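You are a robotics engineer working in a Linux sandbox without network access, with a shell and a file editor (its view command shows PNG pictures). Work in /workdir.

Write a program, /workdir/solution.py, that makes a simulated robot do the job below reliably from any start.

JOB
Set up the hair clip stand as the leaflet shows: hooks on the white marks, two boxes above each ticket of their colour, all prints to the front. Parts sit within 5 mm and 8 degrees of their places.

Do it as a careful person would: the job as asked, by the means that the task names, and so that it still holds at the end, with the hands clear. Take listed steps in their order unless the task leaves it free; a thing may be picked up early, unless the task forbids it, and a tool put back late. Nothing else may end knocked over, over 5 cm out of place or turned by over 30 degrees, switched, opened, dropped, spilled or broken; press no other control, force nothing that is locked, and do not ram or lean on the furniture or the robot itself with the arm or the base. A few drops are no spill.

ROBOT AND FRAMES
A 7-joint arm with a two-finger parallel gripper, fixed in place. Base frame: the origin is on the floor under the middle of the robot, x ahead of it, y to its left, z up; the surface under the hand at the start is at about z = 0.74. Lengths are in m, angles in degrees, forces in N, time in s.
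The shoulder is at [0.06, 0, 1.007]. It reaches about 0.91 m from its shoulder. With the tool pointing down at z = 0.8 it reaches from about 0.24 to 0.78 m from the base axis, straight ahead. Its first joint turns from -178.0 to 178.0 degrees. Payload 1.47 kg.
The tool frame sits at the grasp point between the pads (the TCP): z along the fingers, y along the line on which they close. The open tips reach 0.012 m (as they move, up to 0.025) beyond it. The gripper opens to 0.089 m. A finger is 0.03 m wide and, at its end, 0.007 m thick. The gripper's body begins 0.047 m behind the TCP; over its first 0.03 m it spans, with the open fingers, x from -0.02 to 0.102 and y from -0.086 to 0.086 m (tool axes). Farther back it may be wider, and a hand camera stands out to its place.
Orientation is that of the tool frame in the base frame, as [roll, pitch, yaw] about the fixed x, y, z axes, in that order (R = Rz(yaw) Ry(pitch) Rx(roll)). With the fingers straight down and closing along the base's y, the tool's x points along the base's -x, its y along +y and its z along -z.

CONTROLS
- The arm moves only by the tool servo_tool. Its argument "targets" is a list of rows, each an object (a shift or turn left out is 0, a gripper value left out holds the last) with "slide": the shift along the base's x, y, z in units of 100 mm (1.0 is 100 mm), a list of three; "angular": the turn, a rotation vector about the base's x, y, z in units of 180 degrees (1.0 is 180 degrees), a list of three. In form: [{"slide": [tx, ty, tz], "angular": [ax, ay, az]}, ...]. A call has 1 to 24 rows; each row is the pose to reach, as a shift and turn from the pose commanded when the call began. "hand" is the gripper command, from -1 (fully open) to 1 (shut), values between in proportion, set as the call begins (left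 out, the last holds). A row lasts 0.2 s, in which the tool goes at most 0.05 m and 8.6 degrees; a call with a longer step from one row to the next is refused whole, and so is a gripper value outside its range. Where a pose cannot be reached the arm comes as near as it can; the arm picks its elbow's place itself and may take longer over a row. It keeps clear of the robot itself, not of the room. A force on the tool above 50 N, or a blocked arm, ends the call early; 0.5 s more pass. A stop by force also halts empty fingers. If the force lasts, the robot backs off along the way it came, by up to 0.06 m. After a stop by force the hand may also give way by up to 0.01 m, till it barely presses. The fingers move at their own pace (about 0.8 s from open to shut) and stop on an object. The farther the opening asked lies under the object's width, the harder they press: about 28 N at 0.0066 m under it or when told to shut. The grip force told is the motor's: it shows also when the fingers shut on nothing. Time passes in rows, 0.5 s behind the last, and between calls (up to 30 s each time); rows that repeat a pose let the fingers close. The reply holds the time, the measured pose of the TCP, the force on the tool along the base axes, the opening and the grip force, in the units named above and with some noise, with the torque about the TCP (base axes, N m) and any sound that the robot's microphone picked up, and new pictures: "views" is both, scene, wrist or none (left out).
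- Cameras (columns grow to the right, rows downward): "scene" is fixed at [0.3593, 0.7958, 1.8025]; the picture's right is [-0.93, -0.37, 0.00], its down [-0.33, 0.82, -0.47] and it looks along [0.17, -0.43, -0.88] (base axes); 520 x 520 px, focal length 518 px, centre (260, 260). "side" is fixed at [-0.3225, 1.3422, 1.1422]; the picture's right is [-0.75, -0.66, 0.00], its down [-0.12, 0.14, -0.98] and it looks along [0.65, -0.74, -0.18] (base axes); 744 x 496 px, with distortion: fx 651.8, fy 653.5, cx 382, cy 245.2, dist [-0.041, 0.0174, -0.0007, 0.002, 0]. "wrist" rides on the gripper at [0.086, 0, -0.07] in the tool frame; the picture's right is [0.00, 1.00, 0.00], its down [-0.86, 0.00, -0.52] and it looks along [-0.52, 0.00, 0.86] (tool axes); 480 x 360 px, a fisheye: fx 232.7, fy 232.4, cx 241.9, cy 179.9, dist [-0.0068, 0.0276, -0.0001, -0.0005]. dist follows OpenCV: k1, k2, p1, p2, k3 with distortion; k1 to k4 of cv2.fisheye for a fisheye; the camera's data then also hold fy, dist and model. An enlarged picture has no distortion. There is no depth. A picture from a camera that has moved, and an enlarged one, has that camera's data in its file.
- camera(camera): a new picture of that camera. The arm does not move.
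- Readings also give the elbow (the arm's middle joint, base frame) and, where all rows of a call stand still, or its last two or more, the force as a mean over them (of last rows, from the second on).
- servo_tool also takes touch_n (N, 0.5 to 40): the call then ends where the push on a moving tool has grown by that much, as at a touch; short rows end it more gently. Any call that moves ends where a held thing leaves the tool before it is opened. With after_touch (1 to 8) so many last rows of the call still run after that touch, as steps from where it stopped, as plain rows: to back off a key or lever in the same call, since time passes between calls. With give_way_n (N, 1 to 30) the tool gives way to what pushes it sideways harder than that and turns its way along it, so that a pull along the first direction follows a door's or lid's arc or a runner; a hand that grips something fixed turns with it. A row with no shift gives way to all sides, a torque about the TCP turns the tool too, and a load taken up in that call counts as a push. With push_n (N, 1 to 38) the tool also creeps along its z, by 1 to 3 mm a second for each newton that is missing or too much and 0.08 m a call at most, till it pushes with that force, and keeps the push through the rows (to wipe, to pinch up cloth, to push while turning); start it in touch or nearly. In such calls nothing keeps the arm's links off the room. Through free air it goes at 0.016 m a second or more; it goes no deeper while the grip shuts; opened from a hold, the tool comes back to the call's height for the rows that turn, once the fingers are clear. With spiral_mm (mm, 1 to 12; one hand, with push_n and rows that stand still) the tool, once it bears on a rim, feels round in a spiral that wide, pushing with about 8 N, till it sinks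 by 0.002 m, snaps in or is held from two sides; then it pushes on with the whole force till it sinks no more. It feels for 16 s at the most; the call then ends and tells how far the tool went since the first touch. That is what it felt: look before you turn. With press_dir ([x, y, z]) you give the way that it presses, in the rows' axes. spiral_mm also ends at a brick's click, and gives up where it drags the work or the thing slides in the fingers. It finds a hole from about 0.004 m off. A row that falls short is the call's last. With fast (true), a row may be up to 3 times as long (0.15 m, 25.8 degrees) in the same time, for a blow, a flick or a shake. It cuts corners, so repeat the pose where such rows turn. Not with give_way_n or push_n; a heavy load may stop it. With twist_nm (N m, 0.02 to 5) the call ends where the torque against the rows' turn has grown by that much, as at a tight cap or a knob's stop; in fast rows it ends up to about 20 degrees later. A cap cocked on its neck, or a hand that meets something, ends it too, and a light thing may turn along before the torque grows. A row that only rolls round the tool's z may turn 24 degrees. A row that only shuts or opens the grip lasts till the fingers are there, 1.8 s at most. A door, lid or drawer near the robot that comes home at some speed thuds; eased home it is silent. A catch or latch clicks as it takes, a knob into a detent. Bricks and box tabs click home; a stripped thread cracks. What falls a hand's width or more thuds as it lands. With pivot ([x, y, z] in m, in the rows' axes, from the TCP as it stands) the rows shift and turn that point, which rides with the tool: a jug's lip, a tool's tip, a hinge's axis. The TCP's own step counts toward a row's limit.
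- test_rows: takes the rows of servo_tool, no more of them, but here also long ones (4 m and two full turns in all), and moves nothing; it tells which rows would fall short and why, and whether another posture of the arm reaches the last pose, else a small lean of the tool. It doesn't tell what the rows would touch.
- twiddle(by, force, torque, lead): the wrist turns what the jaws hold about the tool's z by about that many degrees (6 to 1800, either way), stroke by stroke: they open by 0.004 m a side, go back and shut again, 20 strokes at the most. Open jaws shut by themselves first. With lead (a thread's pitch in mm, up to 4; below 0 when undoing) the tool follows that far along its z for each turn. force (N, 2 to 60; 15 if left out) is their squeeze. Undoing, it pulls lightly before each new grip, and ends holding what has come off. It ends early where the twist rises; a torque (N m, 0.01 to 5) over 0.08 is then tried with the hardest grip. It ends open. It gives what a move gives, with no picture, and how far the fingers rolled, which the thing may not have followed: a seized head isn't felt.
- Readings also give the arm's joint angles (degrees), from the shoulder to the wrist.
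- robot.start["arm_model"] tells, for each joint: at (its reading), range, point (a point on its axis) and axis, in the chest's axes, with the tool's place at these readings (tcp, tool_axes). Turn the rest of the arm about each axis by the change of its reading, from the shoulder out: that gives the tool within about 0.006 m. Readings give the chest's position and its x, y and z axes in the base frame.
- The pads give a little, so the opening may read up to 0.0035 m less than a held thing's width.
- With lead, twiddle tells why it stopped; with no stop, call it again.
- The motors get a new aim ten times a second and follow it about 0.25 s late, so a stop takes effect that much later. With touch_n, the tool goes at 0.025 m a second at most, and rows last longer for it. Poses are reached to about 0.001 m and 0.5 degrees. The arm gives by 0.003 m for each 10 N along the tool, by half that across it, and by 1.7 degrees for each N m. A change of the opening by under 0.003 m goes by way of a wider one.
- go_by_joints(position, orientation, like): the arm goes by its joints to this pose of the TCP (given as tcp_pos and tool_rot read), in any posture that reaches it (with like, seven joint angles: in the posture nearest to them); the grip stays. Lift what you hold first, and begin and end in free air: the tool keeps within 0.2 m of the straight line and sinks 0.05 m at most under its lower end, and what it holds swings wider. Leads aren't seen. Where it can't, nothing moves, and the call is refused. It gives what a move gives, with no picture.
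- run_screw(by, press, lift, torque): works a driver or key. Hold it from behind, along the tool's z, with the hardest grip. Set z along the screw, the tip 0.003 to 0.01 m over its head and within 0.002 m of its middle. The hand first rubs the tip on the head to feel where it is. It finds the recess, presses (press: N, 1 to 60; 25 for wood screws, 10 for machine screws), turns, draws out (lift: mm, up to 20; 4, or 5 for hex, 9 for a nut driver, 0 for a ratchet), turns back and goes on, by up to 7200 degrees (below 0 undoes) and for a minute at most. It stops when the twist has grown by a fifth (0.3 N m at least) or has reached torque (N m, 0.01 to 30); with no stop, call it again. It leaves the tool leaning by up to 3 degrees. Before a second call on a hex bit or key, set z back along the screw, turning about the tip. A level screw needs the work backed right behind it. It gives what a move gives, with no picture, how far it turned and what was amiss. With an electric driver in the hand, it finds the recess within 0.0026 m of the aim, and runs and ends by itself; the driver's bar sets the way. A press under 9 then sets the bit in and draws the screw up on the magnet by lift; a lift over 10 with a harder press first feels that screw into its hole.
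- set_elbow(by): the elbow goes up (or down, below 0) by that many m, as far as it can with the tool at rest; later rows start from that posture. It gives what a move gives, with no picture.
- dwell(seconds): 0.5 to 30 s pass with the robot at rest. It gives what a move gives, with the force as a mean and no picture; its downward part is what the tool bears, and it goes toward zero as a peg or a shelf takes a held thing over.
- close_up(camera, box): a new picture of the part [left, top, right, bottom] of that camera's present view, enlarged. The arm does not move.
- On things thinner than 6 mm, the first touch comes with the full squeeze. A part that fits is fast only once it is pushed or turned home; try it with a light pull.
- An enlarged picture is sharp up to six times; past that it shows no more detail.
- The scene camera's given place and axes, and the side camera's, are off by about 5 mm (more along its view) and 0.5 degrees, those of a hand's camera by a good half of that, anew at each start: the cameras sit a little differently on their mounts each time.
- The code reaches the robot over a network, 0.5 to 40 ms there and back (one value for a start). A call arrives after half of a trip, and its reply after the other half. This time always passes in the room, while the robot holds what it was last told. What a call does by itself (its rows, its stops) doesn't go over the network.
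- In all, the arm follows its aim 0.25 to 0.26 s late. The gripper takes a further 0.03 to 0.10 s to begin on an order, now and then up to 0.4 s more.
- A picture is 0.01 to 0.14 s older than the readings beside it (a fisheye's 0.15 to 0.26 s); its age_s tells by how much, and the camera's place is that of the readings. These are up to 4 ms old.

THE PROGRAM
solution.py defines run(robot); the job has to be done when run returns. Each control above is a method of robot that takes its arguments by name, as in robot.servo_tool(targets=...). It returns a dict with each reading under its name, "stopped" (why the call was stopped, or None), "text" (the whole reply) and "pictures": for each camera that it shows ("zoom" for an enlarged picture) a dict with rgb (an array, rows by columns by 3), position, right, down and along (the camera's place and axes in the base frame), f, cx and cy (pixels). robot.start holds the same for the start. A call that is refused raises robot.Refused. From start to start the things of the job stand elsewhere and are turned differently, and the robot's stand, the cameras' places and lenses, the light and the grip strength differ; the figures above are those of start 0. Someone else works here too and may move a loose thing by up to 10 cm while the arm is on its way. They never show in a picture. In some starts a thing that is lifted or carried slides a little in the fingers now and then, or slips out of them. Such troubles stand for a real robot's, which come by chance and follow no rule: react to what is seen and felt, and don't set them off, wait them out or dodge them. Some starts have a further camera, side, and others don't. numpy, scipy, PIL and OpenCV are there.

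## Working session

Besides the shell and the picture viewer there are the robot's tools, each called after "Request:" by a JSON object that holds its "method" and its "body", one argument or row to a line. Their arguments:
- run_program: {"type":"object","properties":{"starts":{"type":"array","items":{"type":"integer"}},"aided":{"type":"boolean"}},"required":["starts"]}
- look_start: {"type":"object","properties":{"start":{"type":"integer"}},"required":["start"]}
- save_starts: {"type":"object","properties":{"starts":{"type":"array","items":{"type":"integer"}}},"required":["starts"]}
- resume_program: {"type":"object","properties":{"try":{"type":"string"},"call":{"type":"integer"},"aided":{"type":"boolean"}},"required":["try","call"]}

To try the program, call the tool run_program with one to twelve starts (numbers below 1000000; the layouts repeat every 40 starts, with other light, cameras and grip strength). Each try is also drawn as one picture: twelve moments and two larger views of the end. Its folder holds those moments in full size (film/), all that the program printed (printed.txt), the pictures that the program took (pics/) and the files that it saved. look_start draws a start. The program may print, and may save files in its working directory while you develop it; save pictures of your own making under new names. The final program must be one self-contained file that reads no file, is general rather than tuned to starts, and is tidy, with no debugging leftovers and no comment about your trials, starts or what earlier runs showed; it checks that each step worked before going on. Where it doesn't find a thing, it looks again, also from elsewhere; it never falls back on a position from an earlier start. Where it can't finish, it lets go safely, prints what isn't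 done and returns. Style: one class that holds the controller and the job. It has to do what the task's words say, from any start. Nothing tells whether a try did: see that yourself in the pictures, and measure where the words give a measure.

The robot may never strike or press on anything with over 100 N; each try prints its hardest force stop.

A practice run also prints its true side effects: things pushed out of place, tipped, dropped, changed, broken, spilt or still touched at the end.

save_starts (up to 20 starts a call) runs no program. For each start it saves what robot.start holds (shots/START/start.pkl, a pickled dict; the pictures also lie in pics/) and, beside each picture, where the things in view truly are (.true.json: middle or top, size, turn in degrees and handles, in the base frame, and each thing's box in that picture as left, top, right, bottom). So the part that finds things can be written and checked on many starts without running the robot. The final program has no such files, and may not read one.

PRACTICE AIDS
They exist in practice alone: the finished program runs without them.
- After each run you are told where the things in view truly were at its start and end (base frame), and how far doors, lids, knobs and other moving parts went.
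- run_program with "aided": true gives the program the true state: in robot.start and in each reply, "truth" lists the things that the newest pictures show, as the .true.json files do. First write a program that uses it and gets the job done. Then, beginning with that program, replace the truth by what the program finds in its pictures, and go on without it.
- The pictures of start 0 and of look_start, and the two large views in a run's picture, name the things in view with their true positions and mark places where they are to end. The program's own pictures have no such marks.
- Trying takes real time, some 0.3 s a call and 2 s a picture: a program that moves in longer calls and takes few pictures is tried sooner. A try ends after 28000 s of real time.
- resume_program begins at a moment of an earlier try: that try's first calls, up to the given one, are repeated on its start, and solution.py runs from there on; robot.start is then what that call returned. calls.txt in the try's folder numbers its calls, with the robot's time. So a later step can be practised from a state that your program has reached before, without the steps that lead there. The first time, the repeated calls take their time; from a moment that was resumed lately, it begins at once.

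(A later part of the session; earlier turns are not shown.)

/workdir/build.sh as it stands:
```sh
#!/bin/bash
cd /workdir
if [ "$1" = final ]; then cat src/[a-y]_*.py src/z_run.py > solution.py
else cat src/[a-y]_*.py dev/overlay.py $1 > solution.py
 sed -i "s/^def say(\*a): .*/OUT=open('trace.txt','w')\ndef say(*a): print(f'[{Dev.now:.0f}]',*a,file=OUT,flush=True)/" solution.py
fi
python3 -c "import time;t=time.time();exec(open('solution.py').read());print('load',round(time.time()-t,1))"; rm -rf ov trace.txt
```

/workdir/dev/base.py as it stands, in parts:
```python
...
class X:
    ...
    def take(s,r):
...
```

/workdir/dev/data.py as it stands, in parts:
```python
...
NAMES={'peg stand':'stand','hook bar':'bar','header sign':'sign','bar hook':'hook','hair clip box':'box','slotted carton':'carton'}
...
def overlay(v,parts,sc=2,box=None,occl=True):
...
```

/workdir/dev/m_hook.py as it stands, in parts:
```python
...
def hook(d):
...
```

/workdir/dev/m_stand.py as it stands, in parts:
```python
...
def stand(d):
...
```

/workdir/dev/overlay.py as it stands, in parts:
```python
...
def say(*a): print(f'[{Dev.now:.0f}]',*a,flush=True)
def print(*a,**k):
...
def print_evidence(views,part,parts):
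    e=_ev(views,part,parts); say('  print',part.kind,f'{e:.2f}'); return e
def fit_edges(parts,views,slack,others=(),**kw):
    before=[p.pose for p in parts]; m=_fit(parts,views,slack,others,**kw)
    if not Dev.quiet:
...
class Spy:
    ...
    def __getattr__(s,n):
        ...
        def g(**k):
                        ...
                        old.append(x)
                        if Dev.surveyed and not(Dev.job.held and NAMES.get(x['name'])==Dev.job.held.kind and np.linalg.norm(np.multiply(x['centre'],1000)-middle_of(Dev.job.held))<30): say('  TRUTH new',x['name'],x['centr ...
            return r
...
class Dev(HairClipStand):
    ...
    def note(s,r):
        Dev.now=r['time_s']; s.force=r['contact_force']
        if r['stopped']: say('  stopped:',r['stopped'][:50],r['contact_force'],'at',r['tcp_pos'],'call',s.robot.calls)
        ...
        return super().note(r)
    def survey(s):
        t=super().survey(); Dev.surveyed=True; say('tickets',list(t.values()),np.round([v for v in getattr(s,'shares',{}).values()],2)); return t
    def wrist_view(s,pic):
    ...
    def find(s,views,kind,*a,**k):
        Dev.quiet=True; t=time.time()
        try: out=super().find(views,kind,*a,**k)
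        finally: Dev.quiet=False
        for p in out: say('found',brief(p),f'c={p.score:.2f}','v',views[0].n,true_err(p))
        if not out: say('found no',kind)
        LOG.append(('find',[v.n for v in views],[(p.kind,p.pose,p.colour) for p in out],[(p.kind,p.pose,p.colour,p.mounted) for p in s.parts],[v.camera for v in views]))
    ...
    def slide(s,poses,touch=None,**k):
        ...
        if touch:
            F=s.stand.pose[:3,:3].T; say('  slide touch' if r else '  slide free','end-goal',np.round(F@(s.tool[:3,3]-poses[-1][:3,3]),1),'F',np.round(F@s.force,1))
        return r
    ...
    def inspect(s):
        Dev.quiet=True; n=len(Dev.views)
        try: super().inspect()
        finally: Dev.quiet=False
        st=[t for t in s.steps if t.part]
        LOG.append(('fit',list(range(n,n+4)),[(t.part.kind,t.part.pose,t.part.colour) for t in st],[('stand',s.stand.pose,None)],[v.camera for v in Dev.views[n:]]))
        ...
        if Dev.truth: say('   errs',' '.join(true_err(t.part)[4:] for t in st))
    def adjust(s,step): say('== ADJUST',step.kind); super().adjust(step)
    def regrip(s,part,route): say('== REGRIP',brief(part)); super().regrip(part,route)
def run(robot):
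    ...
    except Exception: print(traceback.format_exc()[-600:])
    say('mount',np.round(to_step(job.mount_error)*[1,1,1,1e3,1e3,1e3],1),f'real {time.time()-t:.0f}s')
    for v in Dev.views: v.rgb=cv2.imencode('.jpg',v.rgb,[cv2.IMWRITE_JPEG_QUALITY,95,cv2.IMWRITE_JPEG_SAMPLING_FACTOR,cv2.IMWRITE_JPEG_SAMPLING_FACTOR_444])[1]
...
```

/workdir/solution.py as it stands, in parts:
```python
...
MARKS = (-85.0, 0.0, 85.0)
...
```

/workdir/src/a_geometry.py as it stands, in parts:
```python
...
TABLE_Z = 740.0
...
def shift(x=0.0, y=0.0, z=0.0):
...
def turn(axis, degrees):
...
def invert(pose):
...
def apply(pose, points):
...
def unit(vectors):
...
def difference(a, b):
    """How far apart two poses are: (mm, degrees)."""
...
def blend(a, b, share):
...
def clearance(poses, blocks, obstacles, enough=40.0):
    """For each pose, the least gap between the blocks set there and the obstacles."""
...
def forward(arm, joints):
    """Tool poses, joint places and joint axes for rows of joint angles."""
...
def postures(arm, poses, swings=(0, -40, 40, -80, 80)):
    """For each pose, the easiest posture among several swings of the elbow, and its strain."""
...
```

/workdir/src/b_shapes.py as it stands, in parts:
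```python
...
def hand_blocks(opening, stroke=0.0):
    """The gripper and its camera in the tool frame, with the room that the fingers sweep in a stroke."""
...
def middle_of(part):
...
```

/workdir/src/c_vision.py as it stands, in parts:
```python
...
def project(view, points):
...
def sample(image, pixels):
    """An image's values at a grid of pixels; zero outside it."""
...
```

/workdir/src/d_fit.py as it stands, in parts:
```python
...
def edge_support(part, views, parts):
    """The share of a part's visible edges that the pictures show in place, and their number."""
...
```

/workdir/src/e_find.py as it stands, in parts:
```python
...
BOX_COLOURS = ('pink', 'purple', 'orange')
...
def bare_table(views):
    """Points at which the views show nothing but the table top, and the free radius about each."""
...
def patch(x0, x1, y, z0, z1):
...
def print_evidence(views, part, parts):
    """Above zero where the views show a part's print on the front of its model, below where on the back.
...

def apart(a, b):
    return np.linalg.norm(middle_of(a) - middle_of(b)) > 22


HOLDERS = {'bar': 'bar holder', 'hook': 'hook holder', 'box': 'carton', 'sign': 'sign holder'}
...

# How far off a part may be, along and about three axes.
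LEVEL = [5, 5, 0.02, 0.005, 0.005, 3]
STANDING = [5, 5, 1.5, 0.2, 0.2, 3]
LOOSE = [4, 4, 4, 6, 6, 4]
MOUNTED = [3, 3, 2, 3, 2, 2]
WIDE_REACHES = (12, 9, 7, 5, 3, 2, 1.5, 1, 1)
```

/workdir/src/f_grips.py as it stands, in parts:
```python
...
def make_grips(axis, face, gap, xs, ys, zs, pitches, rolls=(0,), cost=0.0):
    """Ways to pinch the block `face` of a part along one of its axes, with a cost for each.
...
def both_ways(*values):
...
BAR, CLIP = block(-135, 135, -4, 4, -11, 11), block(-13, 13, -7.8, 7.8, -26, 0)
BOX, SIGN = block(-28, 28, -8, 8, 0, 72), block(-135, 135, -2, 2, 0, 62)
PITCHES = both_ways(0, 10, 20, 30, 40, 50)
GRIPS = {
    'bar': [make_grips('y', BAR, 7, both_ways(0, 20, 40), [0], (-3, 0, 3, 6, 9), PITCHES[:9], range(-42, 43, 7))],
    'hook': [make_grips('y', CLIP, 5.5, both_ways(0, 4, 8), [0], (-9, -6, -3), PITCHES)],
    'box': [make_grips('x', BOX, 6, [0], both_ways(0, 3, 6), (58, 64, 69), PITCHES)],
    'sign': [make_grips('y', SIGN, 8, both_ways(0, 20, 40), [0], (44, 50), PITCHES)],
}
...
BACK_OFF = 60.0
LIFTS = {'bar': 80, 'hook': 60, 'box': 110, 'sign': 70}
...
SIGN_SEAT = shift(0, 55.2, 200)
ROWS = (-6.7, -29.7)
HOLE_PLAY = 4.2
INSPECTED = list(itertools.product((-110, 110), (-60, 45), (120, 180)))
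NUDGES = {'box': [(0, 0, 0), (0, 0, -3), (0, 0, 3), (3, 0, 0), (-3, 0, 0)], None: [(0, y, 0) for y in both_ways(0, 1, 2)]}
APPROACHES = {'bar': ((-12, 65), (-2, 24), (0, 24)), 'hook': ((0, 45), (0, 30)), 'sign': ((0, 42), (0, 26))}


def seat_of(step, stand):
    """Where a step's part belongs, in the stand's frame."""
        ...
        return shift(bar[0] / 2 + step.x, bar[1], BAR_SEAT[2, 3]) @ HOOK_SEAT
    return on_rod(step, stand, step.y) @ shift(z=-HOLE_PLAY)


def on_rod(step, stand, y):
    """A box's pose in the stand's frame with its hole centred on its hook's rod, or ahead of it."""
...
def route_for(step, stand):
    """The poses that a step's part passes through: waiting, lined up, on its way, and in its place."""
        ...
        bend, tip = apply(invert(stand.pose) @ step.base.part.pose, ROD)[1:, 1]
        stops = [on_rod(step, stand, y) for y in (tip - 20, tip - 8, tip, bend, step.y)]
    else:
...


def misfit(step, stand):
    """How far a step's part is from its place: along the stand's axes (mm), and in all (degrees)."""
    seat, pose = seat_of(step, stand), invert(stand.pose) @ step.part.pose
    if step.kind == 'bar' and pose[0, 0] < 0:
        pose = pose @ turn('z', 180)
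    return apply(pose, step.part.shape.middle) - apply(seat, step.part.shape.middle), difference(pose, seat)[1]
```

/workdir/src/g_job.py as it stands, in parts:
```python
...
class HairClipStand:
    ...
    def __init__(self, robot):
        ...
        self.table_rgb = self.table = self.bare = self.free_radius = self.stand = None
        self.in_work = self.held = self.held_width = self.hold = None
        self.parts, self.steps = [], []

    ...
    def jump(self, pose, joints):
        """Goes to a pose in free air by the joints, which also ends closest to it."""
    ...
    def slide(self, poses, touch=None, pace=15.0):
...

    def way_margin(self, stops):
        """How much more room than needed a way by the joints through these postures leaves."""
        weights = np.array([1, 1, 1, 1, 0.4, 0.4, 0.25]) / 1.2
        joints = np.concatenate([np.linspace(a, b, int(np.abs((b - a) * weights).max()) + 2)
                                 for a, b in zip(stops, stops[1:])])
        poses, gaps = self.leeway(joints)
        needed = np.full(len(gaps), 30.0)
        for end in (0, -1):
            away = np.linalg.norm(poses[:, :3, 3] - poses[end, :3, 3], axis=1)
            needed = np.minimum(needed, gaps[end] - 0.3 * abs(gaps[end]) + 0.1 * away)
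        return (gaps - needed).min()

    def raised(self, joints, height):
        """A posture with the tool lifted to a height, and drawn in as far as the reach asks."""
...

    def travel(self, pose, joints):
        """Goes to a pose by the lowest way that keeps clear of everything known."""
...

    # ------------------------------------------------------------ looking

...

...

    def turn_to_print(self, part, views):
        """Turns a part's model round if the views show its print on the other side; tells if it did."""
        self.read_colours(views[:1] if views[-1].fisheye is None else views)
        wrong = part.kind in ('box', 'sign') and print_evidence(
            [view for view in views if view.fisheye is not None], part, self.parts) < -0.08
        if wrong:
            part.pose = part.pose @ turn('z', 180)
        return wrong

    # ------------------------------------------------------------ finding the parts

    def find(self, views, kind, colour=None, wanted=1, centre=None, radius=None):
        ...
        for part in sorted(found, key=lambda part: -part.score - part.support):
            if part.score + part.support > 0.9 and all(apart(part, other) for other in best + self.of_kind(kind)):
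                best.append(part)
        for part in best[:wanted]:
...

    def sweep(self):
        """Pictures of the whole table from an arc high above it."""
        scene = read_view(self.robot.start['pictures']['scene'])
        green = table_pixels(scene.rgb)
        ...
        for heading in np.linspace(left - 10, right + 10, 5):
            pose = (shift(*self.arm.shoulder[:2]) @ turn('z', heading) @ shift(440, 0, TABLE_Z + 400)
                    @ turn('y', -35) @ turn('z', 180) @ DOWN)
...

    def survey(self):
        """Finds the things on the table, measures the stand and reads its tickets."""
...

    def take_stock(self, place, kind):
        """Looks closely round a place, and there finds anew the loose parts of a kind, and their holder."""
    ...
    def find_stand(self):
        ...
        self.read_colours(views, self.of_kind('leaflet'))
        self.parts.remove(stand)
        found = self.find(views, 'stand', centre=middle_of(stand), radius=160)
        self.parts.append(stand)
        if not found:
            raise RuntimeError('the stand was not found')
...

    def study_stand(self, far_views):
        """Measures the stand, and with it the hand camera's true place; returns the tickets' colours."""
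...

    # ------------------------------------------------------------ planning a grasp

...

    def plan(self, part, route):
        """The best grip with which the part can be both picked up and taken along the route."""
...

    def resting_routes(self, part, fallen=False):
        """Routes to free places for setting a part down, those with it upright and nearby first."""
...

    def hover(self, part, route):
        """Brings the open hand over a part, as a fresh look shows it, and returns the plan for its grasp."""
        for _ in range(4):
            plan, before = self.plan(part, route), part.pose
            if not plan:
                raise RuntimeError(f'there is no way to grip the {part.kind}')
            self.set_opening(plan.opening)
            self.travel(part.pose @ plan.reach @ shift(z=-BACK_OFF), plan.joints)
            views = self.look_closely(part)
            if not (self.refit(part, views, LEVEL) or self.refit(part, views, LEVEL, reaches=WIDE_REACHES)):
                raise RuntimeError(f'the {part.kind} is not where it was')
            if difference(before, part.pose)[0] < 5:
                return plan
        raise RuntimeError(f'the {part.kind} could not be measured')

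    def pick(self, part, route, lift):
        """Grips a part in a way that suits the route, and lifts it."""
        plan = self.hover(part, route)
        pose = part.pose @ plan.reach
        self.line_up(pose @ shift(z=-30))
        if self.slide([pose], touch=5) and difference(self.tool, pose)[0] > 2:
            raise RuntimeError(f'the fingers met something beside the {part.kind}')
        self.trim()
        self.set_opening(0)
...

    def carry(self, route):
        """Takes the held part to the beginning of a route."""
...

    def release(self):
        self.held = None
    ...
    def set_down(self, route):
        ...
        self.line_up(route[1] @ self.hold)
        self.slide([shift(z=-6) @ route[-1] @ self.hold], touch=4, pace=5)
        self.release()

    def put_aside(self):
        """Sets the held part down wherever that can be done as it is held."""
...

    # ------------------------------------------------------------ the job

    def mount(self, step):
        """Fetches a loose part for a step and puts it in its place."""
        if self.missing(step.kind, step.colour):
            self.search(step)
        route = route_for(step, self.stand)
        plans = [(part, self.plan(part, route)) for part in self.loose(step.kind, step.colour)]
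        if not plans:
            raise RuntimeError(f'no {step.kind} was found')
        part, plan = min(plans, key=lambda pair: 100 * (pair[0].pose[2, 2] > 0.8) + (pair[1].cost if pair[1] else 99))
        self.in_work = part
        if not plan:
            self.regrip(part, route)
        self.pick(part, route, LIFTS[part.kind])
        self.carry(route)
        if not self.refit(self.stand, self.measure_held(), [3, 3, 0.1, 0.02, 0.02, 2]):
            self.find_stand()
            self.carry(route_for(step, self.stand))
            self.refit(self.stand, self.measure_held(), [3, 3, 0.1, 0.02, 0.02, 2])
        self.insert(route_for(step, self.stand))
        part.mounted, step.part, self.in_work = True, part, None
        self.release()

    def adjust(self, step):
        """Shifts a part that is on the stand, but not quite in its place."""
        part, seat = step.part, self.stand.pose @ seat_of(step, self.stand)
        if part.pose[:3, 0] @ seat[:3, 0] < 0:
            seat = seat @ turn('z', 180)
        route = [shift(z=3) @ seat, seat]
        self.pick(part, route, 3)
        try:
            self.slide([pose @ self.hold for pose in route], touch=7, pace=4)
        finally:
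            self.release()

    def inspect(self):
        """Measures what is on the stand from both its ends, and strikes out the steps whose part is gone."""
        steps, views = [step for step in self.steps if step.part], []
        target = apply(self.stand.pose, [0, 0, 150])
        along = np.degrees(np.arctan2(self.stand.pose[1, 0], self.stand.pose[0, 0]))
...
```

```bash
cd /workdir; cp -r src src_015; python3 - <<'E'
def sub(f,a,b):
    s=open(f).read(); assert s.count(a)==1,(f,a,s.count(a)); open(f,'w').write(s.replace(a,b))
f='src/f_grips.py'
sub(f,'''    'hook': [make_grips('y', CLIP, 5.5, both_ways(0, 4, 8), [0], (-9, -6, -3), PITCHES)],
    'box': [make_grips('x', BOX, 6, [0], both_ways(0, 3, 6), (58, 64, 69), PITCHES)],
    'sign': [make_grips('y', SIGN, 8, both_ways(0, 20, 40), [0], (44, 50), PITCHES)],''',
'''    'hook': [make_grips('y', CLIP, 5.5, both_ways(0, 4, 8), [0], (-9, -6, -3), PITCHES),
             make_grips('y', CLIP, 5, both_ways(0, 3, 6), [0], (-8, -5, -2), both_ways(60, 70, 80))],
    'box': [make_grips('x', BOX, 6, [0], both_ways(0, 3, 6), (58, 64, 69), PITCHES),
            make_grips('x', BOX, 6, [0], both_ways(5, 7, 9), (42, 54), both_ways(40, 50, 60, 70), cost=1)],
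    'sign': [make_grips('y', SIGN, 8, both_ways(0, 20, 40), [0], (34, 44, 50), PITCHES)],''')
sub(f,'''ROWS = (-6.7, -29.7)
HOLE_PLAY = 4.2
''','''ROWS = (-7.5, -30.5)
HOLE_PLAY = 4.2
HANGING_LEAD = 1.5
''')
sub(f,'''NUDGES = {'box': [(0, 0, 0), (0, 0, -3), (0, 0, 3), (3, 0, 0), (-3, 0, 0)], None: [(0, y, 0) for y in both_ways(0, 1, 2)]}
APPROACHES = {'bar': ((-12, 65), (-2, 24), (0, 24)), 'hook': ((0, 45), (0, 30)), 'sign': ((0, 42), (0, 26))}
''','''APPROACHES = {'bar': ((-12, 65), (-2, 26), (0, 24)), 'hook': ((0, 48), (0, 32)), 'sign': ((0, 48), (0, 30))}
NUDGES = dict.fromkeys(APPROACHES, [(0, y, 0) for y in both_ways(0, 1.2, 2.4)])
NUDGES['box'] = [(0, 0, 0), (0, 0, -3), (0, 0, 3), (3, 0, 0), (-3, 0, 0)]
# A part that stops this near its place holds there by itself.
NEAR_ENOUGH = {'bar': 12, 'hook': 8, 'box': 8, 'sign': 16}
''')
sub(f,'''    return on_rod(step, stand, step.y) @ shift(z=-HOLE_PLAY)''','''    return on_rod(step, stand, step.y + HANGING_LEAD) @ shift(z=-HOLE_PLAY)''')
sub(f,'''bend, step.y)]''','''bend, step.y + HANGING_LEAD)]''')
s=open(f).read(); s=s[:s.index('def misfit(')]+'''def misfit(step, stand):
    """How far a step's part is from its place: along the stand's axes (mm), and in all (degrees)."""
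    seat, pose = seat_of(step, stand), invert(stand.pose) @ step.part.pose
    mark = np.zeros(3) if step.kind == 'hook' else step.part.shape.middle
    lead = [0, HANGING_LEAD * (step.kind == 'box'), 0]
    return apply(pose, mark) - apply(seat, mark) + lead, difference(pose, seat)[1]


'''
open(f,'w').write(s)

f='src/g_job.py'
s=open(f).read()
def rep(a,b,new):
    global s
    i=s.index(a); j=s.index(b,i) if b else len(s); s=s[:i]+new+s[j:]
rep('    def way_margin(','    def raised(','''    def way_margin(self, stops):
        """The least ratio of room left to room needed, on a way by the joints through these postures."""
        weights = np.array([1, 1, 1, 1, 0.4, 0.4, 0.25]) / 1.2
        joints = np.concatenate([np.linspace(a, b, int(np.abs((b - a) * weights).max()) + 2)
                                 for a, b in zip(stops, stops[1:])])
        poses, gaps = self.leeway(joints)
        needed = np.full(len(gaps), 35.0)
        for end in (0, -1):
            away = np.linalg.norm(poses[:, :3, 3] - poses[end, :3, 3], axis=1)
            needed = np.minimum(needed, 0.7 * max(gaps[end], 4) + 0.15 * away)
        return (gaps / needed).min()

''')
rep('    def travel(','    # ------------------------------------------------------------ looking','''    def ways_to(self, joints):
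        """Ways to a posture, from the straight one to ever higher ones."""
        yield [self.joints, joints]
        for height in TABLE_Z + np.array([160, 220, 280, 340, 400, 460]):
            up, over = self.raised(self.joints, height), self.raised(joints, height)
            yield from ([self.joints, up, joints], [self.joints, over, joints], [self.joints, up, over, joints])

    def travel(self, pose, joints):
        """Goes to a pose by the lowest way that keeps clear of everything known."""
        for _ in range(4):
            if self.leeway(self.joints[None])[1][0] > 8 or self.slide([shift(z=20) @ self.aim], touch=4):
                break
        way = next((way for way in self.ways_to(joints) if self.way_margin(way) >= 1), None)
        way = way or max(self.ways_to(joints), key=self.way_margin)
        if self.way_margin(way) < 0.5:
            raise RuntimeError('there is no clear way')
        stops = []
        for a, b in zip(way, way[1:]):
            stops += list(np.linspace(a, b, int(np.ceil(np.abs(b - a)[:6].max() / 75 - 0.01)) + 1)[1:])
        for stop in stops[:-1]:
            self.jump(forward(self.arm, stop[None])[0][0], stop)
        self.jump(pose, joints)

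''')
rep('    def turn_to_print(','    # ------------------------------------------------------------ finding the parts','''    def turn_to_print(self, part, views):
        """Turns a part's model round if the views show its print on the other side; tells if it did."""
        wrong = print_evidence(views, part, self.parts) < -0.06
        if wrong:
            part.pose = part.pose @ turn('z', 180)
        return wrong

''')
s=s.replace('''            if part.score + part.support > 0.9 and all(apart(part, other) for other in best + self.of_kind(kind)):
''','''            sure = part.score > 0.45 and part.support > 0.55 if close else part.score + part.support > 0.9
            if sure and all(apart(part, other) for other in best + self.of_kind(kind)):
''')
s=s.replace('''    def sweep(self):
        """Pictures of the whole table from an arc high above it."""
''','''    def sweep(self, radius, height):
        """Pictures of the whole table from an arc high above it."""
''').replace("shift(440, 0, TABLE_Z + 400)","shift(radius, 0, TABLE_Z + height)")
rep('    def survey(','    def take_stock(','''    def survey(self, radius, height):
        """Finds the things on the table, measures the stand, and lists the steps by its tickets."""
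        views = self.sweep(radius, height)
        self.parts = []
        self.read_colours(views)
        self.bare, self.free_radius = bare_table(views)
        self.table = cv2.convexHull(self.bare[:, :2].astype(np.float32))[:, 0]
        for kind in ('stand', 'leaflet'):
            self.parts += self.find(views, kind)
            self.read_colours(views, self.parts)
        if not self.of_kind('stand'):
            raise RuntimeError('the stand was not found')
        self.stand, = self.of_kind('stand')
        self.study_stand(views)
        tickets = self.read_tickets()
        for kind in ('carton', 'hook holder', 'sign'):
            self.parts += self.find(views, kind)
        for sign in self.of_kind('sign'):
            self.parts += self.find(views, 'sign holder', centre=middle_of(sign), radius=130)
            self.turn_to_print(sign, views)
        for kind in ('bar holder', 'bar'):
            self.parts += self.find(views, kind)
        for kind in ('box', 'hook'):
            for holder in self.of_kind(HOLDERS[kind]):
                self.take_stock(middle_of(holder), kind)
        self.steps = list_steps(tickets)

''')
s=s.replace('''        self.parts.remove(stand)
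        found = self.find(views, 'stand', centre=middle_of(stand), radius=160)
        self.parts.append(stand)
        if not found:''','''        known, self.parts = self.parts, self.of_kind('leaflet')
        found = self.find(views, 'stand', centre=middle_of(stand), radius=160)
        self.parts = known
        if not found:''')
rep('    def study_stand(','    # ------------------------------------------------------------ planning a grasp','''    def heading_on_stand(self, axis):
        return np.degrees(np.arctan2(self.stand.pose[1, axis], self.stand.pose[0, axis]))

    def study_stand(self, far_views):
        """Measures the stand, and with it the hand camera's true place."""
        target, front = apply(self.stand.pose, [0, 0, 70]), self.heading_on_stand(1)
        swings = sorted((0, 90, 180, 270), key=lambda swing: (self.heading_of(target) - front - swing) % 360)
        views = [self.look_at(target, front + swing, 30, 330) for swing in swings]
        error = fit_edges([self.stand], views + far_views, [10, 10, 1, 0.05, 0.05, 5],
                          mount_slack=[3, 3, 4, 0.4, 0.4, 0.4], reaches=(8, 6, 4, 3, 2, 1.5, 1, 1, 1))
        if min(edge_support(self.stand, [view], [self.stand])[0] for view in views) < 0.6:
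            raise RuntimeError('the stand could not be measured')
        self.mount_error = self.mount_error @ error

    def read_tickets(self):
        """The colour of the ticket under each mark."""
        view = self.look_at(apply(self.stand.pose, [0, -72, 25]), self.heading_on_stand(1), 40, 230)
        self.read_colours([view])
        if not self.refit(self.stand, [view], LEVEL):
            raise RuntimeError('the stand is not where it was')

        def match(x, colour):
            pixels = project(view, apply(self.stand.pose, patch(x - 26, x + 26, -75.3, 24, 31)))
            return sample(view.colours[colour], pixels[None]).mean()

        order = max(itertools.permutations(BOX_COLOURS), key=lambda colours: sum(map(match, MARKS, colours)))
        return dict(zip(MARKS, order))

''')
rep('    def plan(','    def resting_routes(','''    def rate_picks(self, part, grips, chosen):
        """Costs and first postures for going down to a part with these grips, closing on it alone and lifting."""
        picks = part.pose @ grips.reaches[chosen]
        stops = [picks @ shift(z=-back) for back in (BACK_OFF, 30, 12, 0)] + [shift(z=LIFTS[part.kind]) @ picks]
        costs, joints = self.rate(np.stack(stops, 1), grips.opening, self.obstacles())
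        closing = hand_blocks(grips.opening, grips.opening - grips.width)
        gaps = clearance(picks, closing, self.obstacles(but=part), 8)
        return costs + np.where(gaps > 1.2, 1.5 * np.maximum(0, 6 / np.maximum(gaps, 1) - 1), np.inf), joints

    def plan(self, part, route):
        """The best grip with which the part can be both picked up and taken along the route."""
        best = None
        for grips in GRIPS[part.kind]:
            picks = part.pose @ grips.reaches
            wrists = np.linalg.norm(picks[:, :3, 3] - 150 * picks[:, :3, 2] - self.arm.shoulder, axis=1)
            order = np.argsort(grips.costs)
            order = order[(picks[order, 2, 2] < -0.5) & (wrists[order] < 745)]
            for batch in (order[i:i + 120] for i in range(0, len(order), 120)):
                if best and best.cost < grips.costs[batch[0]]:
                    break
                costs, joints = self.rate_picks(part, grips, batch)
                usable = np.isfinite(costs)
                if usable.any():
                    costs[usable] += self.rate_route(part, grips.holds[batch[usable]], grips.width, route)[0]
                costs += grips.costs[batch]
                i = costs.argmin()
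                if costs[i] < (best.cost if best else np.inf):
                    best = Record(cost=costs[i], width=grips.width, opening=grips.opening, joints=joints[i],
                                  hold=grips.holds[batch[i]], reach=grips.reaches[batch[i]])
        return best

''')
rep('    def hover(','    def pick(','''    def hover(self, part, route):
        """Brings the open hand over a part, as a fresh look shows it, and returns the plan for its grasp."""
        # From above, the sign shows only its edge, which tells too little of where its ends are.
        more = self.look_around(middle_of(part), 300) if part.kind == 'sign' else []
        if more and not self.refit(part, more, STANDING):
            raise RuntimeError('the sign is not where it was')
        for _ in range(4):
            plan, before = self.plan(part, route), part.pose
            if not plan:
                raise RuntimeError(f'there is no way to grip the {part.kind}')
            self.set_opening(plan.opening)
            self.travel(part.pose @ plan.reach @ shift(z=-BACK_OFF), plan.joints)
            views = self.look_closely(part)
            if not (self.refit(part, views, LEVEL) or self.refit(part, views, LEVEL, reaches=WIDE_REACHES)):
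                raise RuntimeError(f'the {part.kind} is not where it was')
            if difference(before, part.pose)[0] < 5:
                if more:
                    self.refit(part, views + more, STANDING)
                return plan
            more = []
        raise RuntimeError(f'the {part.kind} could not be measured')

''')
rep('    def carry(','    def release(','''    def carry(self, route, above=0.0):
        """Takes the held part to the beginning of a route, or to a height above that."""
        (cost,), (joints,) = self.rate_route(self.held, self.hold[None], self.held_width, route)
        if not np.isfinite(cost):
            raise RuntimeError(f'the {self.held.kind} cannot be placed as it is held')
        pose = route[0] @ self.hold
        if above:
            joints = self.raised(joints, pose[2, 3] + above)
            pose = forward(self.arm, joints[None])[0][0]
        self.travel(pose, joints)

    def measure_held(self):
        """Finds out whether the held part has slid or turned between the pads; returns the pictures."""
        part, across, views = self.held, self.tool[:3, 1], self.look_closely(self.held)
        level = unit(np.cross(across, [0, 0, 1]) + 1e-3 * self.tool[:3, 0])
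        axes = np.transpose([level, across, np.cross(level, across)])
        if not (self.refit(part, views, HELD[part.kind], axes=axes)
                or self.refit(part, views, [8, 0.1, 10, 0.1, 10, 0.1], axes=axes, reaches=WIDE_REACHES)):
            raise RuntimeError(f'the {part.kind} has shifted too far in the fingers')
        self.turn_to_print(part, views[:1])
        self.hold = invert(part.pose) @ self.tool
        return views

    def bring(self, step):
        """Takes the held part to the stand in two stages, looking at both after each."""
        for _ in range(2):
            self.carry(route_for(step, self.stand), above=130)
            if self.refit(self.stand, self.measure_held()[:1], LEVEL):
                self.carry(route_for(step, self.stand))
                if self.refit(self.stand, self.measure_held(), LEVEL):
                    return
            self.find_stand()
        raise RuntimeError('the stand could not be measured')

    def insert(self, route):
        """Takes the held part along a route into its place, feeling to the sides if it catches."""
        kind = self.held.kind
        for nudge in NUDGES[kind]:
            poses = [shift(*route[-1][:3, :3] @ nudge) @ pose @ self.hold for pose in route]
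            if kind == 'box':
                poses[3:] = [pose @ self.hold for pose in route[3:]]
            self.line_up(poses[1])
            self.slide(poses[2:-1] + [shift(z=-1.5) @ poses[-1]], touch=4 if kind == 'box' else 7, pace=5)
            if difference(self.tool, poses[-1])[0] < NEAR_ENOUGH[kind]:
                return
            self.slide(poses[1:2], pace=5)
        self.slide(poses[:1], pace=5)
        raise RuntimeError(f'the {kind} did not go in')

''')
s=s.replace('''        self.slide([shift(z=-6) @ route[-1] @ self.hold], touch=4, pace=5)
        self.release()
''','''        self.slide([shift(z=-6) @ route[-1] @ self.hold], touch=4, pace=5)
        self.held.pose = shift(z=route[-1][2, 3] - self.held.pose[2, 3]) @ self.held.pose
        self.release()
''')
rep('    # ------------------------------------------------------------ the job',None,'''    # ------------------------------------------------------------ the job

    def choose(self, step, route):
        """The loose part to use for a step: one that went astray, else the easiest to take."""
        parts = self.loose(step.kind, step.colour)
        if not parts:
            raise RuntimeError(f'no {step.kind} was found')
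        if step.last_seen is not None:
            return min(parts, key=lambda part: np.linalg.norm(middle_of(part) - step.last_seen))
        return min(parts, key=lambda part: getattr(self.plan(part, route), 'cost', np.inf))

    def mount(self, step):
        """Fetches a loose part for a step and puts it in its place."""
        if self.missing(step.kind, step.colour):
            self.search(step)
        route = route_for(step, self.stand)
        part = self.in_work = self.choose(step, route)
        if not self.plan(part, route):
            self.regrip(part, route)
        self.pick(part, route, LIFTS[part.kind])
        self.bring(step)
        self.insert(route_for(step, self.stand))
        part.mounted, step.part, self.in_work = True, part, None
        self.release()

    def adjust(self, step):
        """Shifts a part that is on the stand, but not quite in its place."""
        part, seat = step.part, self.stand.pose @ seat_of(step, self.stand)
        if part.kind != 'box' and misfit(step, self.stand)[0][2] > 4:
            part.mounted, step.part, step.last_seen = False, None, middle_of(part)
            return self.mount(step)
        if part.kind == 'hook':
            seat = shift(*seat[:3, 3] - part.pose[:3, 3]) @ part.pose
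        route = [shift(z=3) @ seat, seat]
        self.pick(part, route, 3)
        try:
            self.slide(route[:1] @ self.hold, touch=7, pace=4)
            self.trim()
            self.slide(route[1:] @ self.hold, touch=7, pace=4)
        finally:
            self.release()

    def locate_mounted(self, step, views):
        """Fits a step's part to the views, if need be anywhere along the bar or rod that it hangs on."""
        part, axes = step.part, self.stand.pose[:3, :3]
        last = part.pose = blend(part.pose, self.stand.pose @ seat_of(step, self.stand), 0.3)
        if self.refit(part, views, MOUNTED[part.kind], axes=axes) and part.support > 0.68:
            return True
        fits, along = [(part.support, part.pose)], axes[:, {'hook': 0, 'box': 1}.get(part.kind, 2)]
        for offset in both_ways(0, 7, 14, 21):
            part.pose = shift(*offset * along) @ last
            self.refit(part, views, LOOSE, axes=axes)
            if all(apart(part, other, 12) for other in self.of_kind(part.kind) if other is not part):
                fits.append((part.support, part.pose))
        part.support, part.pose = max(fits, key=lambda fit: fit[0])
        return part.support > 0.55

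    def inspect(self):
        """Measures what is on the stand from both its ends, and strikes out the steps whose part is gone."""
        for _ in range(2):
            target, views = apply(self.stand.pose, [0, 0, 150]), []
            for swing in (0, 180) if (self.tool[:3, 3] - target) @ self.stand.pose[:3, 0] < 0 else (180, 0):
                views.append(self.look_at(target, self.heading_on_stand(0) + swing, 36, 280))
                views.append(self.zoom(views[-1], apply(self.stand.pose, INSPECTED)))
            if self.refit(self.stand, views, LEVEL):
                break
            self.find_stand()
        else:
            raise RuntimeError('the stand could not be measured')
        for step in self.steps:
            if step.part and ((step.base and not step.base.part) or not self.locate_mounted(step, views)):
                print(f'the {step.name} is not on the stand')
                self.parts.remove(step.part)
                step.part, step.last_seen = None, middle_of(step.part)

    def recover(self):
        """Gets the hand empty and free after a mishap, and forgets where the part in work was."""
        try:
            if self.held:
                self.put_aside()
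            elif self.in_work:
                self.set_opening(GRIPS[self.in_work.kind][0].opening)
                self.slide([shift(z=40) @ self.aim], touch=10)
        except RuntimeError as trouble:
            print(trouble)
        if self.in_work and not self.held:
            self.parts.remove(self.in_work)
            self.step.last_seen, self.in_work = middle_of(self.in_work), None

    def attempt(self, action, *arguments):
        """Does an action, and clears up after it if it goes wrong."""
        try:
            action(*arguments)
        except RuntimeError as trouble:
            print(trouble)
            self.recover()

    def next_step(self):
        """The first step that needs work and has tries left; none once a part cannot be mounted."""
        for step in self.steps:
            if not step.part:
                return step if step.tries < 6 else None
            offset, turned = misfit(step, self.stand)
            if step.tries < 4 and (np.hypot(*offset[:2]) > 2.5 or offset[2] > 4 or turned > 6.5):
                return step

    def run(self):
        for radius, height in SWEEPS:
            if not self.steps:
                self.attempt(self.survey, radius, height)
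        while not self.held and self.next_step():
            self.step = self.next_step()
            self.step.tries += 1
            self.attempt(self.adjust if self.step.part else self.mount, self.step)
            self.attempt(self.inspect)
        self.report()

    def report(self):
        if not self.steps:
            print('Nothing is done: the stand was not found.')
        for step in self.steps:
            offset, turned = misfit(step, self.stand) if step.part else (np.inf, np.inf)
            if np.linalg.norm(offset) > 5 or turned > 8:
                print(f'Not done: the {step.name} is not in its place.')
''')
s=s.replace("self.in_work = self.held =","self.step = self.in_work = self.held =")
open(f,'w').write(s)
f='src/f_grips.py'
sub(f,'''def seat_of(''','''def list_steps(tickets):
    """The leaflet's steps, in their order."""
    def step(name, kind, base=None, colour=None, **place):
        return Record(name=name, kind=kind, base=base, colour=colour, part=None, last_seen=None, tries=0, **place)

    bar = step('bar', 'bar')
    hooks = [step(f'hook over the {tickets[x]} ticket', 'hook', bar, x=x) for x in sorted(MARKS, key=abs)]
    boxes = [step(f'{row} {tickets[hook.x]} box', 'box', hook, tickets[hook.x], y=y)
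             for row, y in zip(('rear', 'front'), ROWS) for hook in hooks]
    return [bar, *hooks, *boxes, step('sign', 'sign')]


def seat_of(''')
f='src/e_find.py'
sub(f,'''def apart(a, b):
    return np.linalg.norm(middle_of(a) - middle_of(b)) > 22''','''def apart(a, b, distance=22):
    return np.linalg.norm(middle_of(a) - middle_of(b)) > distance''')
sub(f,'''MOUNTED = [3, 3, 2, 3, 2, 2]
''','''MOUNTED = {'bar': [2, 1, 2, 0.1, 1, 0.5], 'hook': [3, 1.5, 2, 3, 1, 1], 'box': [2, 3, 2, 2, 2, 3],
           'sign': [2, 1, 3, 1, 1.5, 0.5]}
HELD = {'bar': [3, 0.1, 5, 0.1, 3, 0.1], 'hook': [0.3, 0.1, 5, 0.1, 0.2, 0.1], 'box': [0.3, 0.1, 5, 0.1, 0.2, 0.1],
        'sign': [0.02, 0.1, 0.02, 0.1, 0.02, 0.1]}
''')
sub(f,'''# How far off a part may be''','''# Arcs from which the table is surveyed: radius and height.
SWEEPS = ((440, 400), (360, 460), (500, 380), (440, 400))

# How far off a part may be''')
f='dev/overlay.py'
sub(f,'''    def survey(s):
        t=super().survey(); Dev.surveyed=True; say('tickets',list(t.values()),np.round([v for v in getattr(s,'shares',{}).values()],2)); return t''','''    def survey(s,*a):
        super().survey(*a); Dev.surveyed=True; say('tickets',[t.colour for t in s.steps[4:7]])''')
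sub(f,'''s.force=r['contact_force']''','''s.force=r['contact_force']; s.torque=r['torque']''')
sub(f,''''F',np.round(F@s.force,1))''',''''F',np.round(F@s.force,1),'T',np.round(F@s.torque,2))''')
sub(f,'''        Dev.quiet=True; n=len(Dev.views)
        try: super().inspect()
        finally: Dev.quiet=False
''','''        Dev.quiet=True
        try: super().inspect()
        finally: Dev.quiet=False
        n=len(Dev.views)-4
''')
sub(f,'''    e=_ev(views,part,parts); say('  print',part.kind,f'{e:.2f}'); return e''','''    e=_ev(views,part,parts)
    if e: say('  print',part.kind,f'{e:.2f}')
    return e''')
sub(f,'''                        if Dev.surveyed and not(Dev.job.held and NAMES.get(x['name'])==Dev.job.held.kind and np.linalg.norm(np.multiply(x['centre'],1000)-middle_of(Dev.job.held))<30):''','''                        if Dev.surveyed and not(Dev.job.held and NAMES.get(x['name'])==Dev.job.held.kind and np.linalg.norm(np.subtract(x['centre'],r['tcp_pos']))<0.09):''')
sub(f,'''    def adjust(s,step):''','''    def travel(s,pose,q):
        m=max(s.way_margin(w) for w in s.ways_to(q)) if s.way_margin([s.joints,q])<1 and not any(s.way_margin(w)>=1 for w in s.ways_to(q)) else 1
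        if m<1: say(f'  way margin {m:.2f} gap {s.leeway(s.joints[None])[1][0]:.1f} -> {s.leeway(q[None])[1][0]:.1f}')
        super().travel(pose,q)
    def adjust(s,step):''')
sub(f,'''    say('mount',''','''    _print('DONE',f'{Dev.now:.0f}s',' '.join(f'{t.kind[0]}{t.tries}' for t in job.steps))
    say('mount',''')
E
cat > dev/x_leaf.py <<'E'
def run(robot):
    job=Dev.job=Dev(Spy(robot)); job.survey(440,400)
    l,=job.of_kind('leaflet'); h=np.degrees(np.arctan2(l.pose[1,1],l.pose[0,1]))
    for k,x in enumerate((-110,110)):
        t=apply(l.pose,[x,60,130]); v=job.look_at(t,h,55,260)
        z=job.zoom(v,apply(l.pose,[[x-110,10,20],[x+110,10,20],[x-110,110,250],[x+110,110,250]]))
        cv2.imwrite(f'leaf{k}.png',np.hstack([cv2.resize(v.rgb,(z.rgb.shape[0]*4//3,z.rgb.shape[0])),z.rgb])[:,:,::-1])
        if k:
            zs=[job.zoom(v,apply(l.pose,[[xx-35,zz*.45,zz-30],[xx+35,zz*.45,zz+30]])) for xx,zz in ((160,170),(160,70),(55,70),(55,170))]
            cv2.imwrite('leaf2.png',np.vstack([np.hstack([a.rgb for a in zs[:2]]),np.hstack([a.rgb for a in zs[2:]])])[:,:,::-1])
E
./build.sh dev/x_leaf.py
```

```text
load 0.9
```

Request:
{"method": "run_program", "body": {
  "starts": [12]
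}}

```text
start 12: the program ran to its end; ended at 88 s after 47 calls; force stops 0; side effects: none; picture: runs/016_start12/film.png
truly, at the start (base frame, m): peg stand middle [0.525, 0.159, 0.85], turned -137.0 degrees; hook bar middle [0.419, 0.554, 0.755], turned 3.0 degrees; header sign middle [0.438, -0.305, 0.775], turned -155.0 degrees; bar hook middle [0.372, 0.419, 0.773], turned 7.0 degrees; hair clip box middle [0.364, -0.123, 0.794], turned -96.0 degrees; hair clip box middle [0.496, -0.137, 0.794], turned -96.0 degrees; bar hook middle [0.427, 0.425, 0.773], turned 7.0 degrees; hair clip box middle [0.321, -0.119, 0.794], turned -96.0 degrees; hair clip box middle [0.452, -0.132, 0.794], turned -96.0 degrees; bar hook middle [0.482, 0.431, 0.773], turned 7.0 degrees; hair clip box middle [0.408, -0.128, 0.794], turned -96.0 degrees; hair clip box middle [0.539, -0.141, 0.794], turned -96.0 degrees; slotted carton middle [0.43, -0.13, 0.756], turned -96.0 degrees; sign holder middle [0.438, -0.305, 0.75], turned 25.0 degrees
truly, at the end (base frame, m): peg stand middle [0.525, 0.159, 0.85], turned -137.0 degrees; hook bar middle [0.419, 0.554, 0.755], turned 3.0 degrees; header sign middle [0.438, -0.305, 0.775], turned -155.0 degrees; bar hook middle [0.372, 0.419, 0.773], turned 7.0 degrees; hair clip box middle [0.364, -0.123, 0.794], turned -96.0 degrees; hair clip box middle [0.496, -0.137, 0.794], turned -96.0 degrees; bar hook middle [0.427, 0.425, 0.773], turned 7.0 degrees; hair clip box middle [0.321, -0.119, 0.794], turned -96.0 degrees; hair clip box middle [0.452, -0.132, 0.794], turned -96.0 degrees; bar hook middle [0.482, 0.431, 0.773], turned 7.0 degrees; hair clip box middle [0.408, -0.128, 0.794], turned -96.0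 degrees; hair clip box middle [0.539, -0.141, 0.794], turned -96.0 degrees; leaflet middle [0.726, 0.556, 0.873], turned -85.0 degrees; hook holder middle [0.423, 0.455, 0.762], turned 7.0 degrees; bar holder middle [0.419, 0.554, 0.745], turned 3.0 degrees
```

```bash
cd /workdir; python3 -c "
import cv2,numpy as np
for k in range(3): print(cv2.imread(f'runs/016_start12/leaf{k}.png').shape)
"; cat runs/016_start12/trace.txt | cut -c1-170
```

```text
(480, 1120, 3)
(480, 1120, 3)
(960, 960, 3)
[17] found stand [522.1 161.6 849.6] [  -0.3    0.2 -137.4] s=0.66/2145 c=0.89 v 0 
[17] found leaflet [641.3 574.3 738.9] [  0.   -0.1 -84.6] s=0.56/533 c=0.76 v 0 
[33]   fit stand [524.4 158.5 849.4] [  -0.1    0.  -137.3] s=0.81/4351 d [ 0.7  4.2 -0.2] [ 0.2 -0.1  0. ] v [5, 6, 7] 
[39]   fit stand [525.  157.8 849.4] [  -0.1    0.  -137.2] s=0.72/138 d [0. 1. 0.] [-0.  -0.   0.1] v [9] 
[39] found carton [ 429.2 -130.2  755.6] [ -0.    0.  -95.8] s=0.80/318 c=1.15 v 0 
[39] found hook holder [422.2 456.7 760.9] [-0.  -0.   6.9] s=0.64/603 c=1.17 v 0 
[39] found sign [ 437.6 -306.2  773.9] [   0.1   -0.  -155. ] s=0.67/237 c=0.62 v 0 
[39] found sign holder [ 438.3 -304.6  748.5] [   0.    -0.  -155.1] s=0.83/276 c=1.31 v 0 
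[39]   print sign 0.43
[39] found bar holder [417.6 555.5 743. ] [-0.  -0.   2.9] s=0.81/413 c=1.06 v 0 
[39] found bar [417.6 555.  755.6] [  -0.1    0.1 -177.3] s=0.73/1169 c=0.60 v 0 
[59] found carton [ 429.7 -130.7  755. ] [  0.1   0.1 -95.9] s=0.81/317 c=1.06 v 10 
[59] found box/pink [ 364.1 -123.4  794. ] [  0.5   1.  -95.7] s=0.85/475 c=0.90 v 10 
[59] found box/pink [ 495.3 -137.3  795.2] [ -0.2   0.3 -95.6] s=0.71/440 c=0.82 v 10 
[59] found box/purple [ 451.  -133.3  793.9] [ -0.9  -0.7 -96.6] s=0.72/476 c=0.88 v 10 
[59] found box/purple [ 320.1 -119.   793.5] [  0.6   0.4 -96.2] s=0.82/454 c=0.66 v 10 
[59] found box/orange [ 407.2 -129.2  793. ] [ -0.1  -0.7 -95.9] s=0.84/487 c=0.85 v 10 
[59] found box/orange [ 539.3 -142.1  795.6] [  0.3   0.4 -95.7] s=0.85/327 c=0.62 v 10 
[59]   print box 0.52
[59]   print box 0.15
[59]   print box 0.28
[59]   print box 0.29
[59]   print box 0.48
[78] found hook holder [422.8 455.1 761.5] [-0.2  0.   6.7] s=0.69/540 c=1.22 v 13 
[78] found hook [481.  431.1 773.9] [-0.8 -0.2  6.3] s=0.86/312 c=1.08 v 13 
[78] found hook [371.3 418.5 773.7] [ 0.1 -0.4  6.4] s=0.78/313 c=1.12 v 13 
[78] found hook [426.2 424.9 773.7] [-0.3 -0.8  6.3] s=0.74/348 c=1.13 v 13 
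[78] tickets ['purple', 'pink', 'orange']
```

View /workdir/runs/016_start12/leaf1.png

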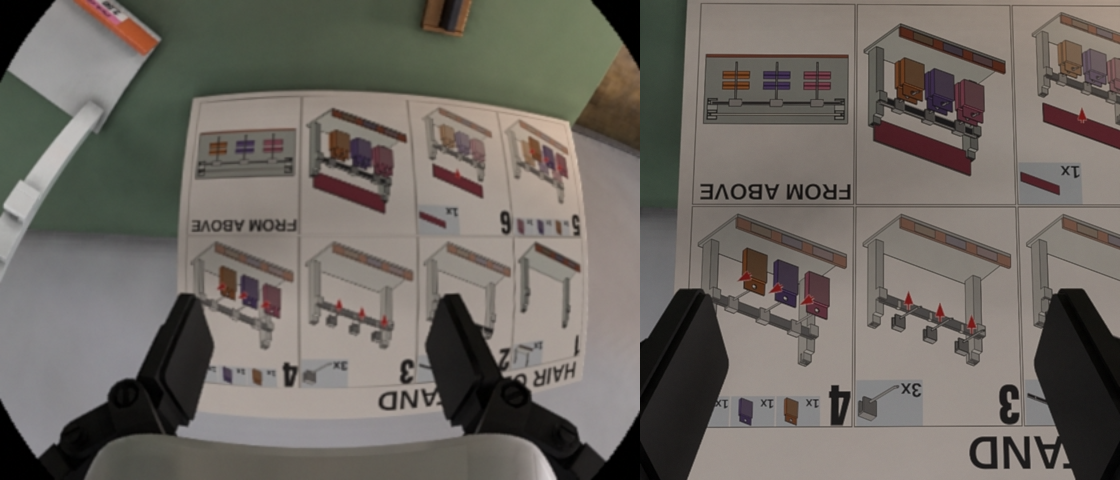

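```bash
cd /workdir; ./build.sh
```

```text
load 0.6
```

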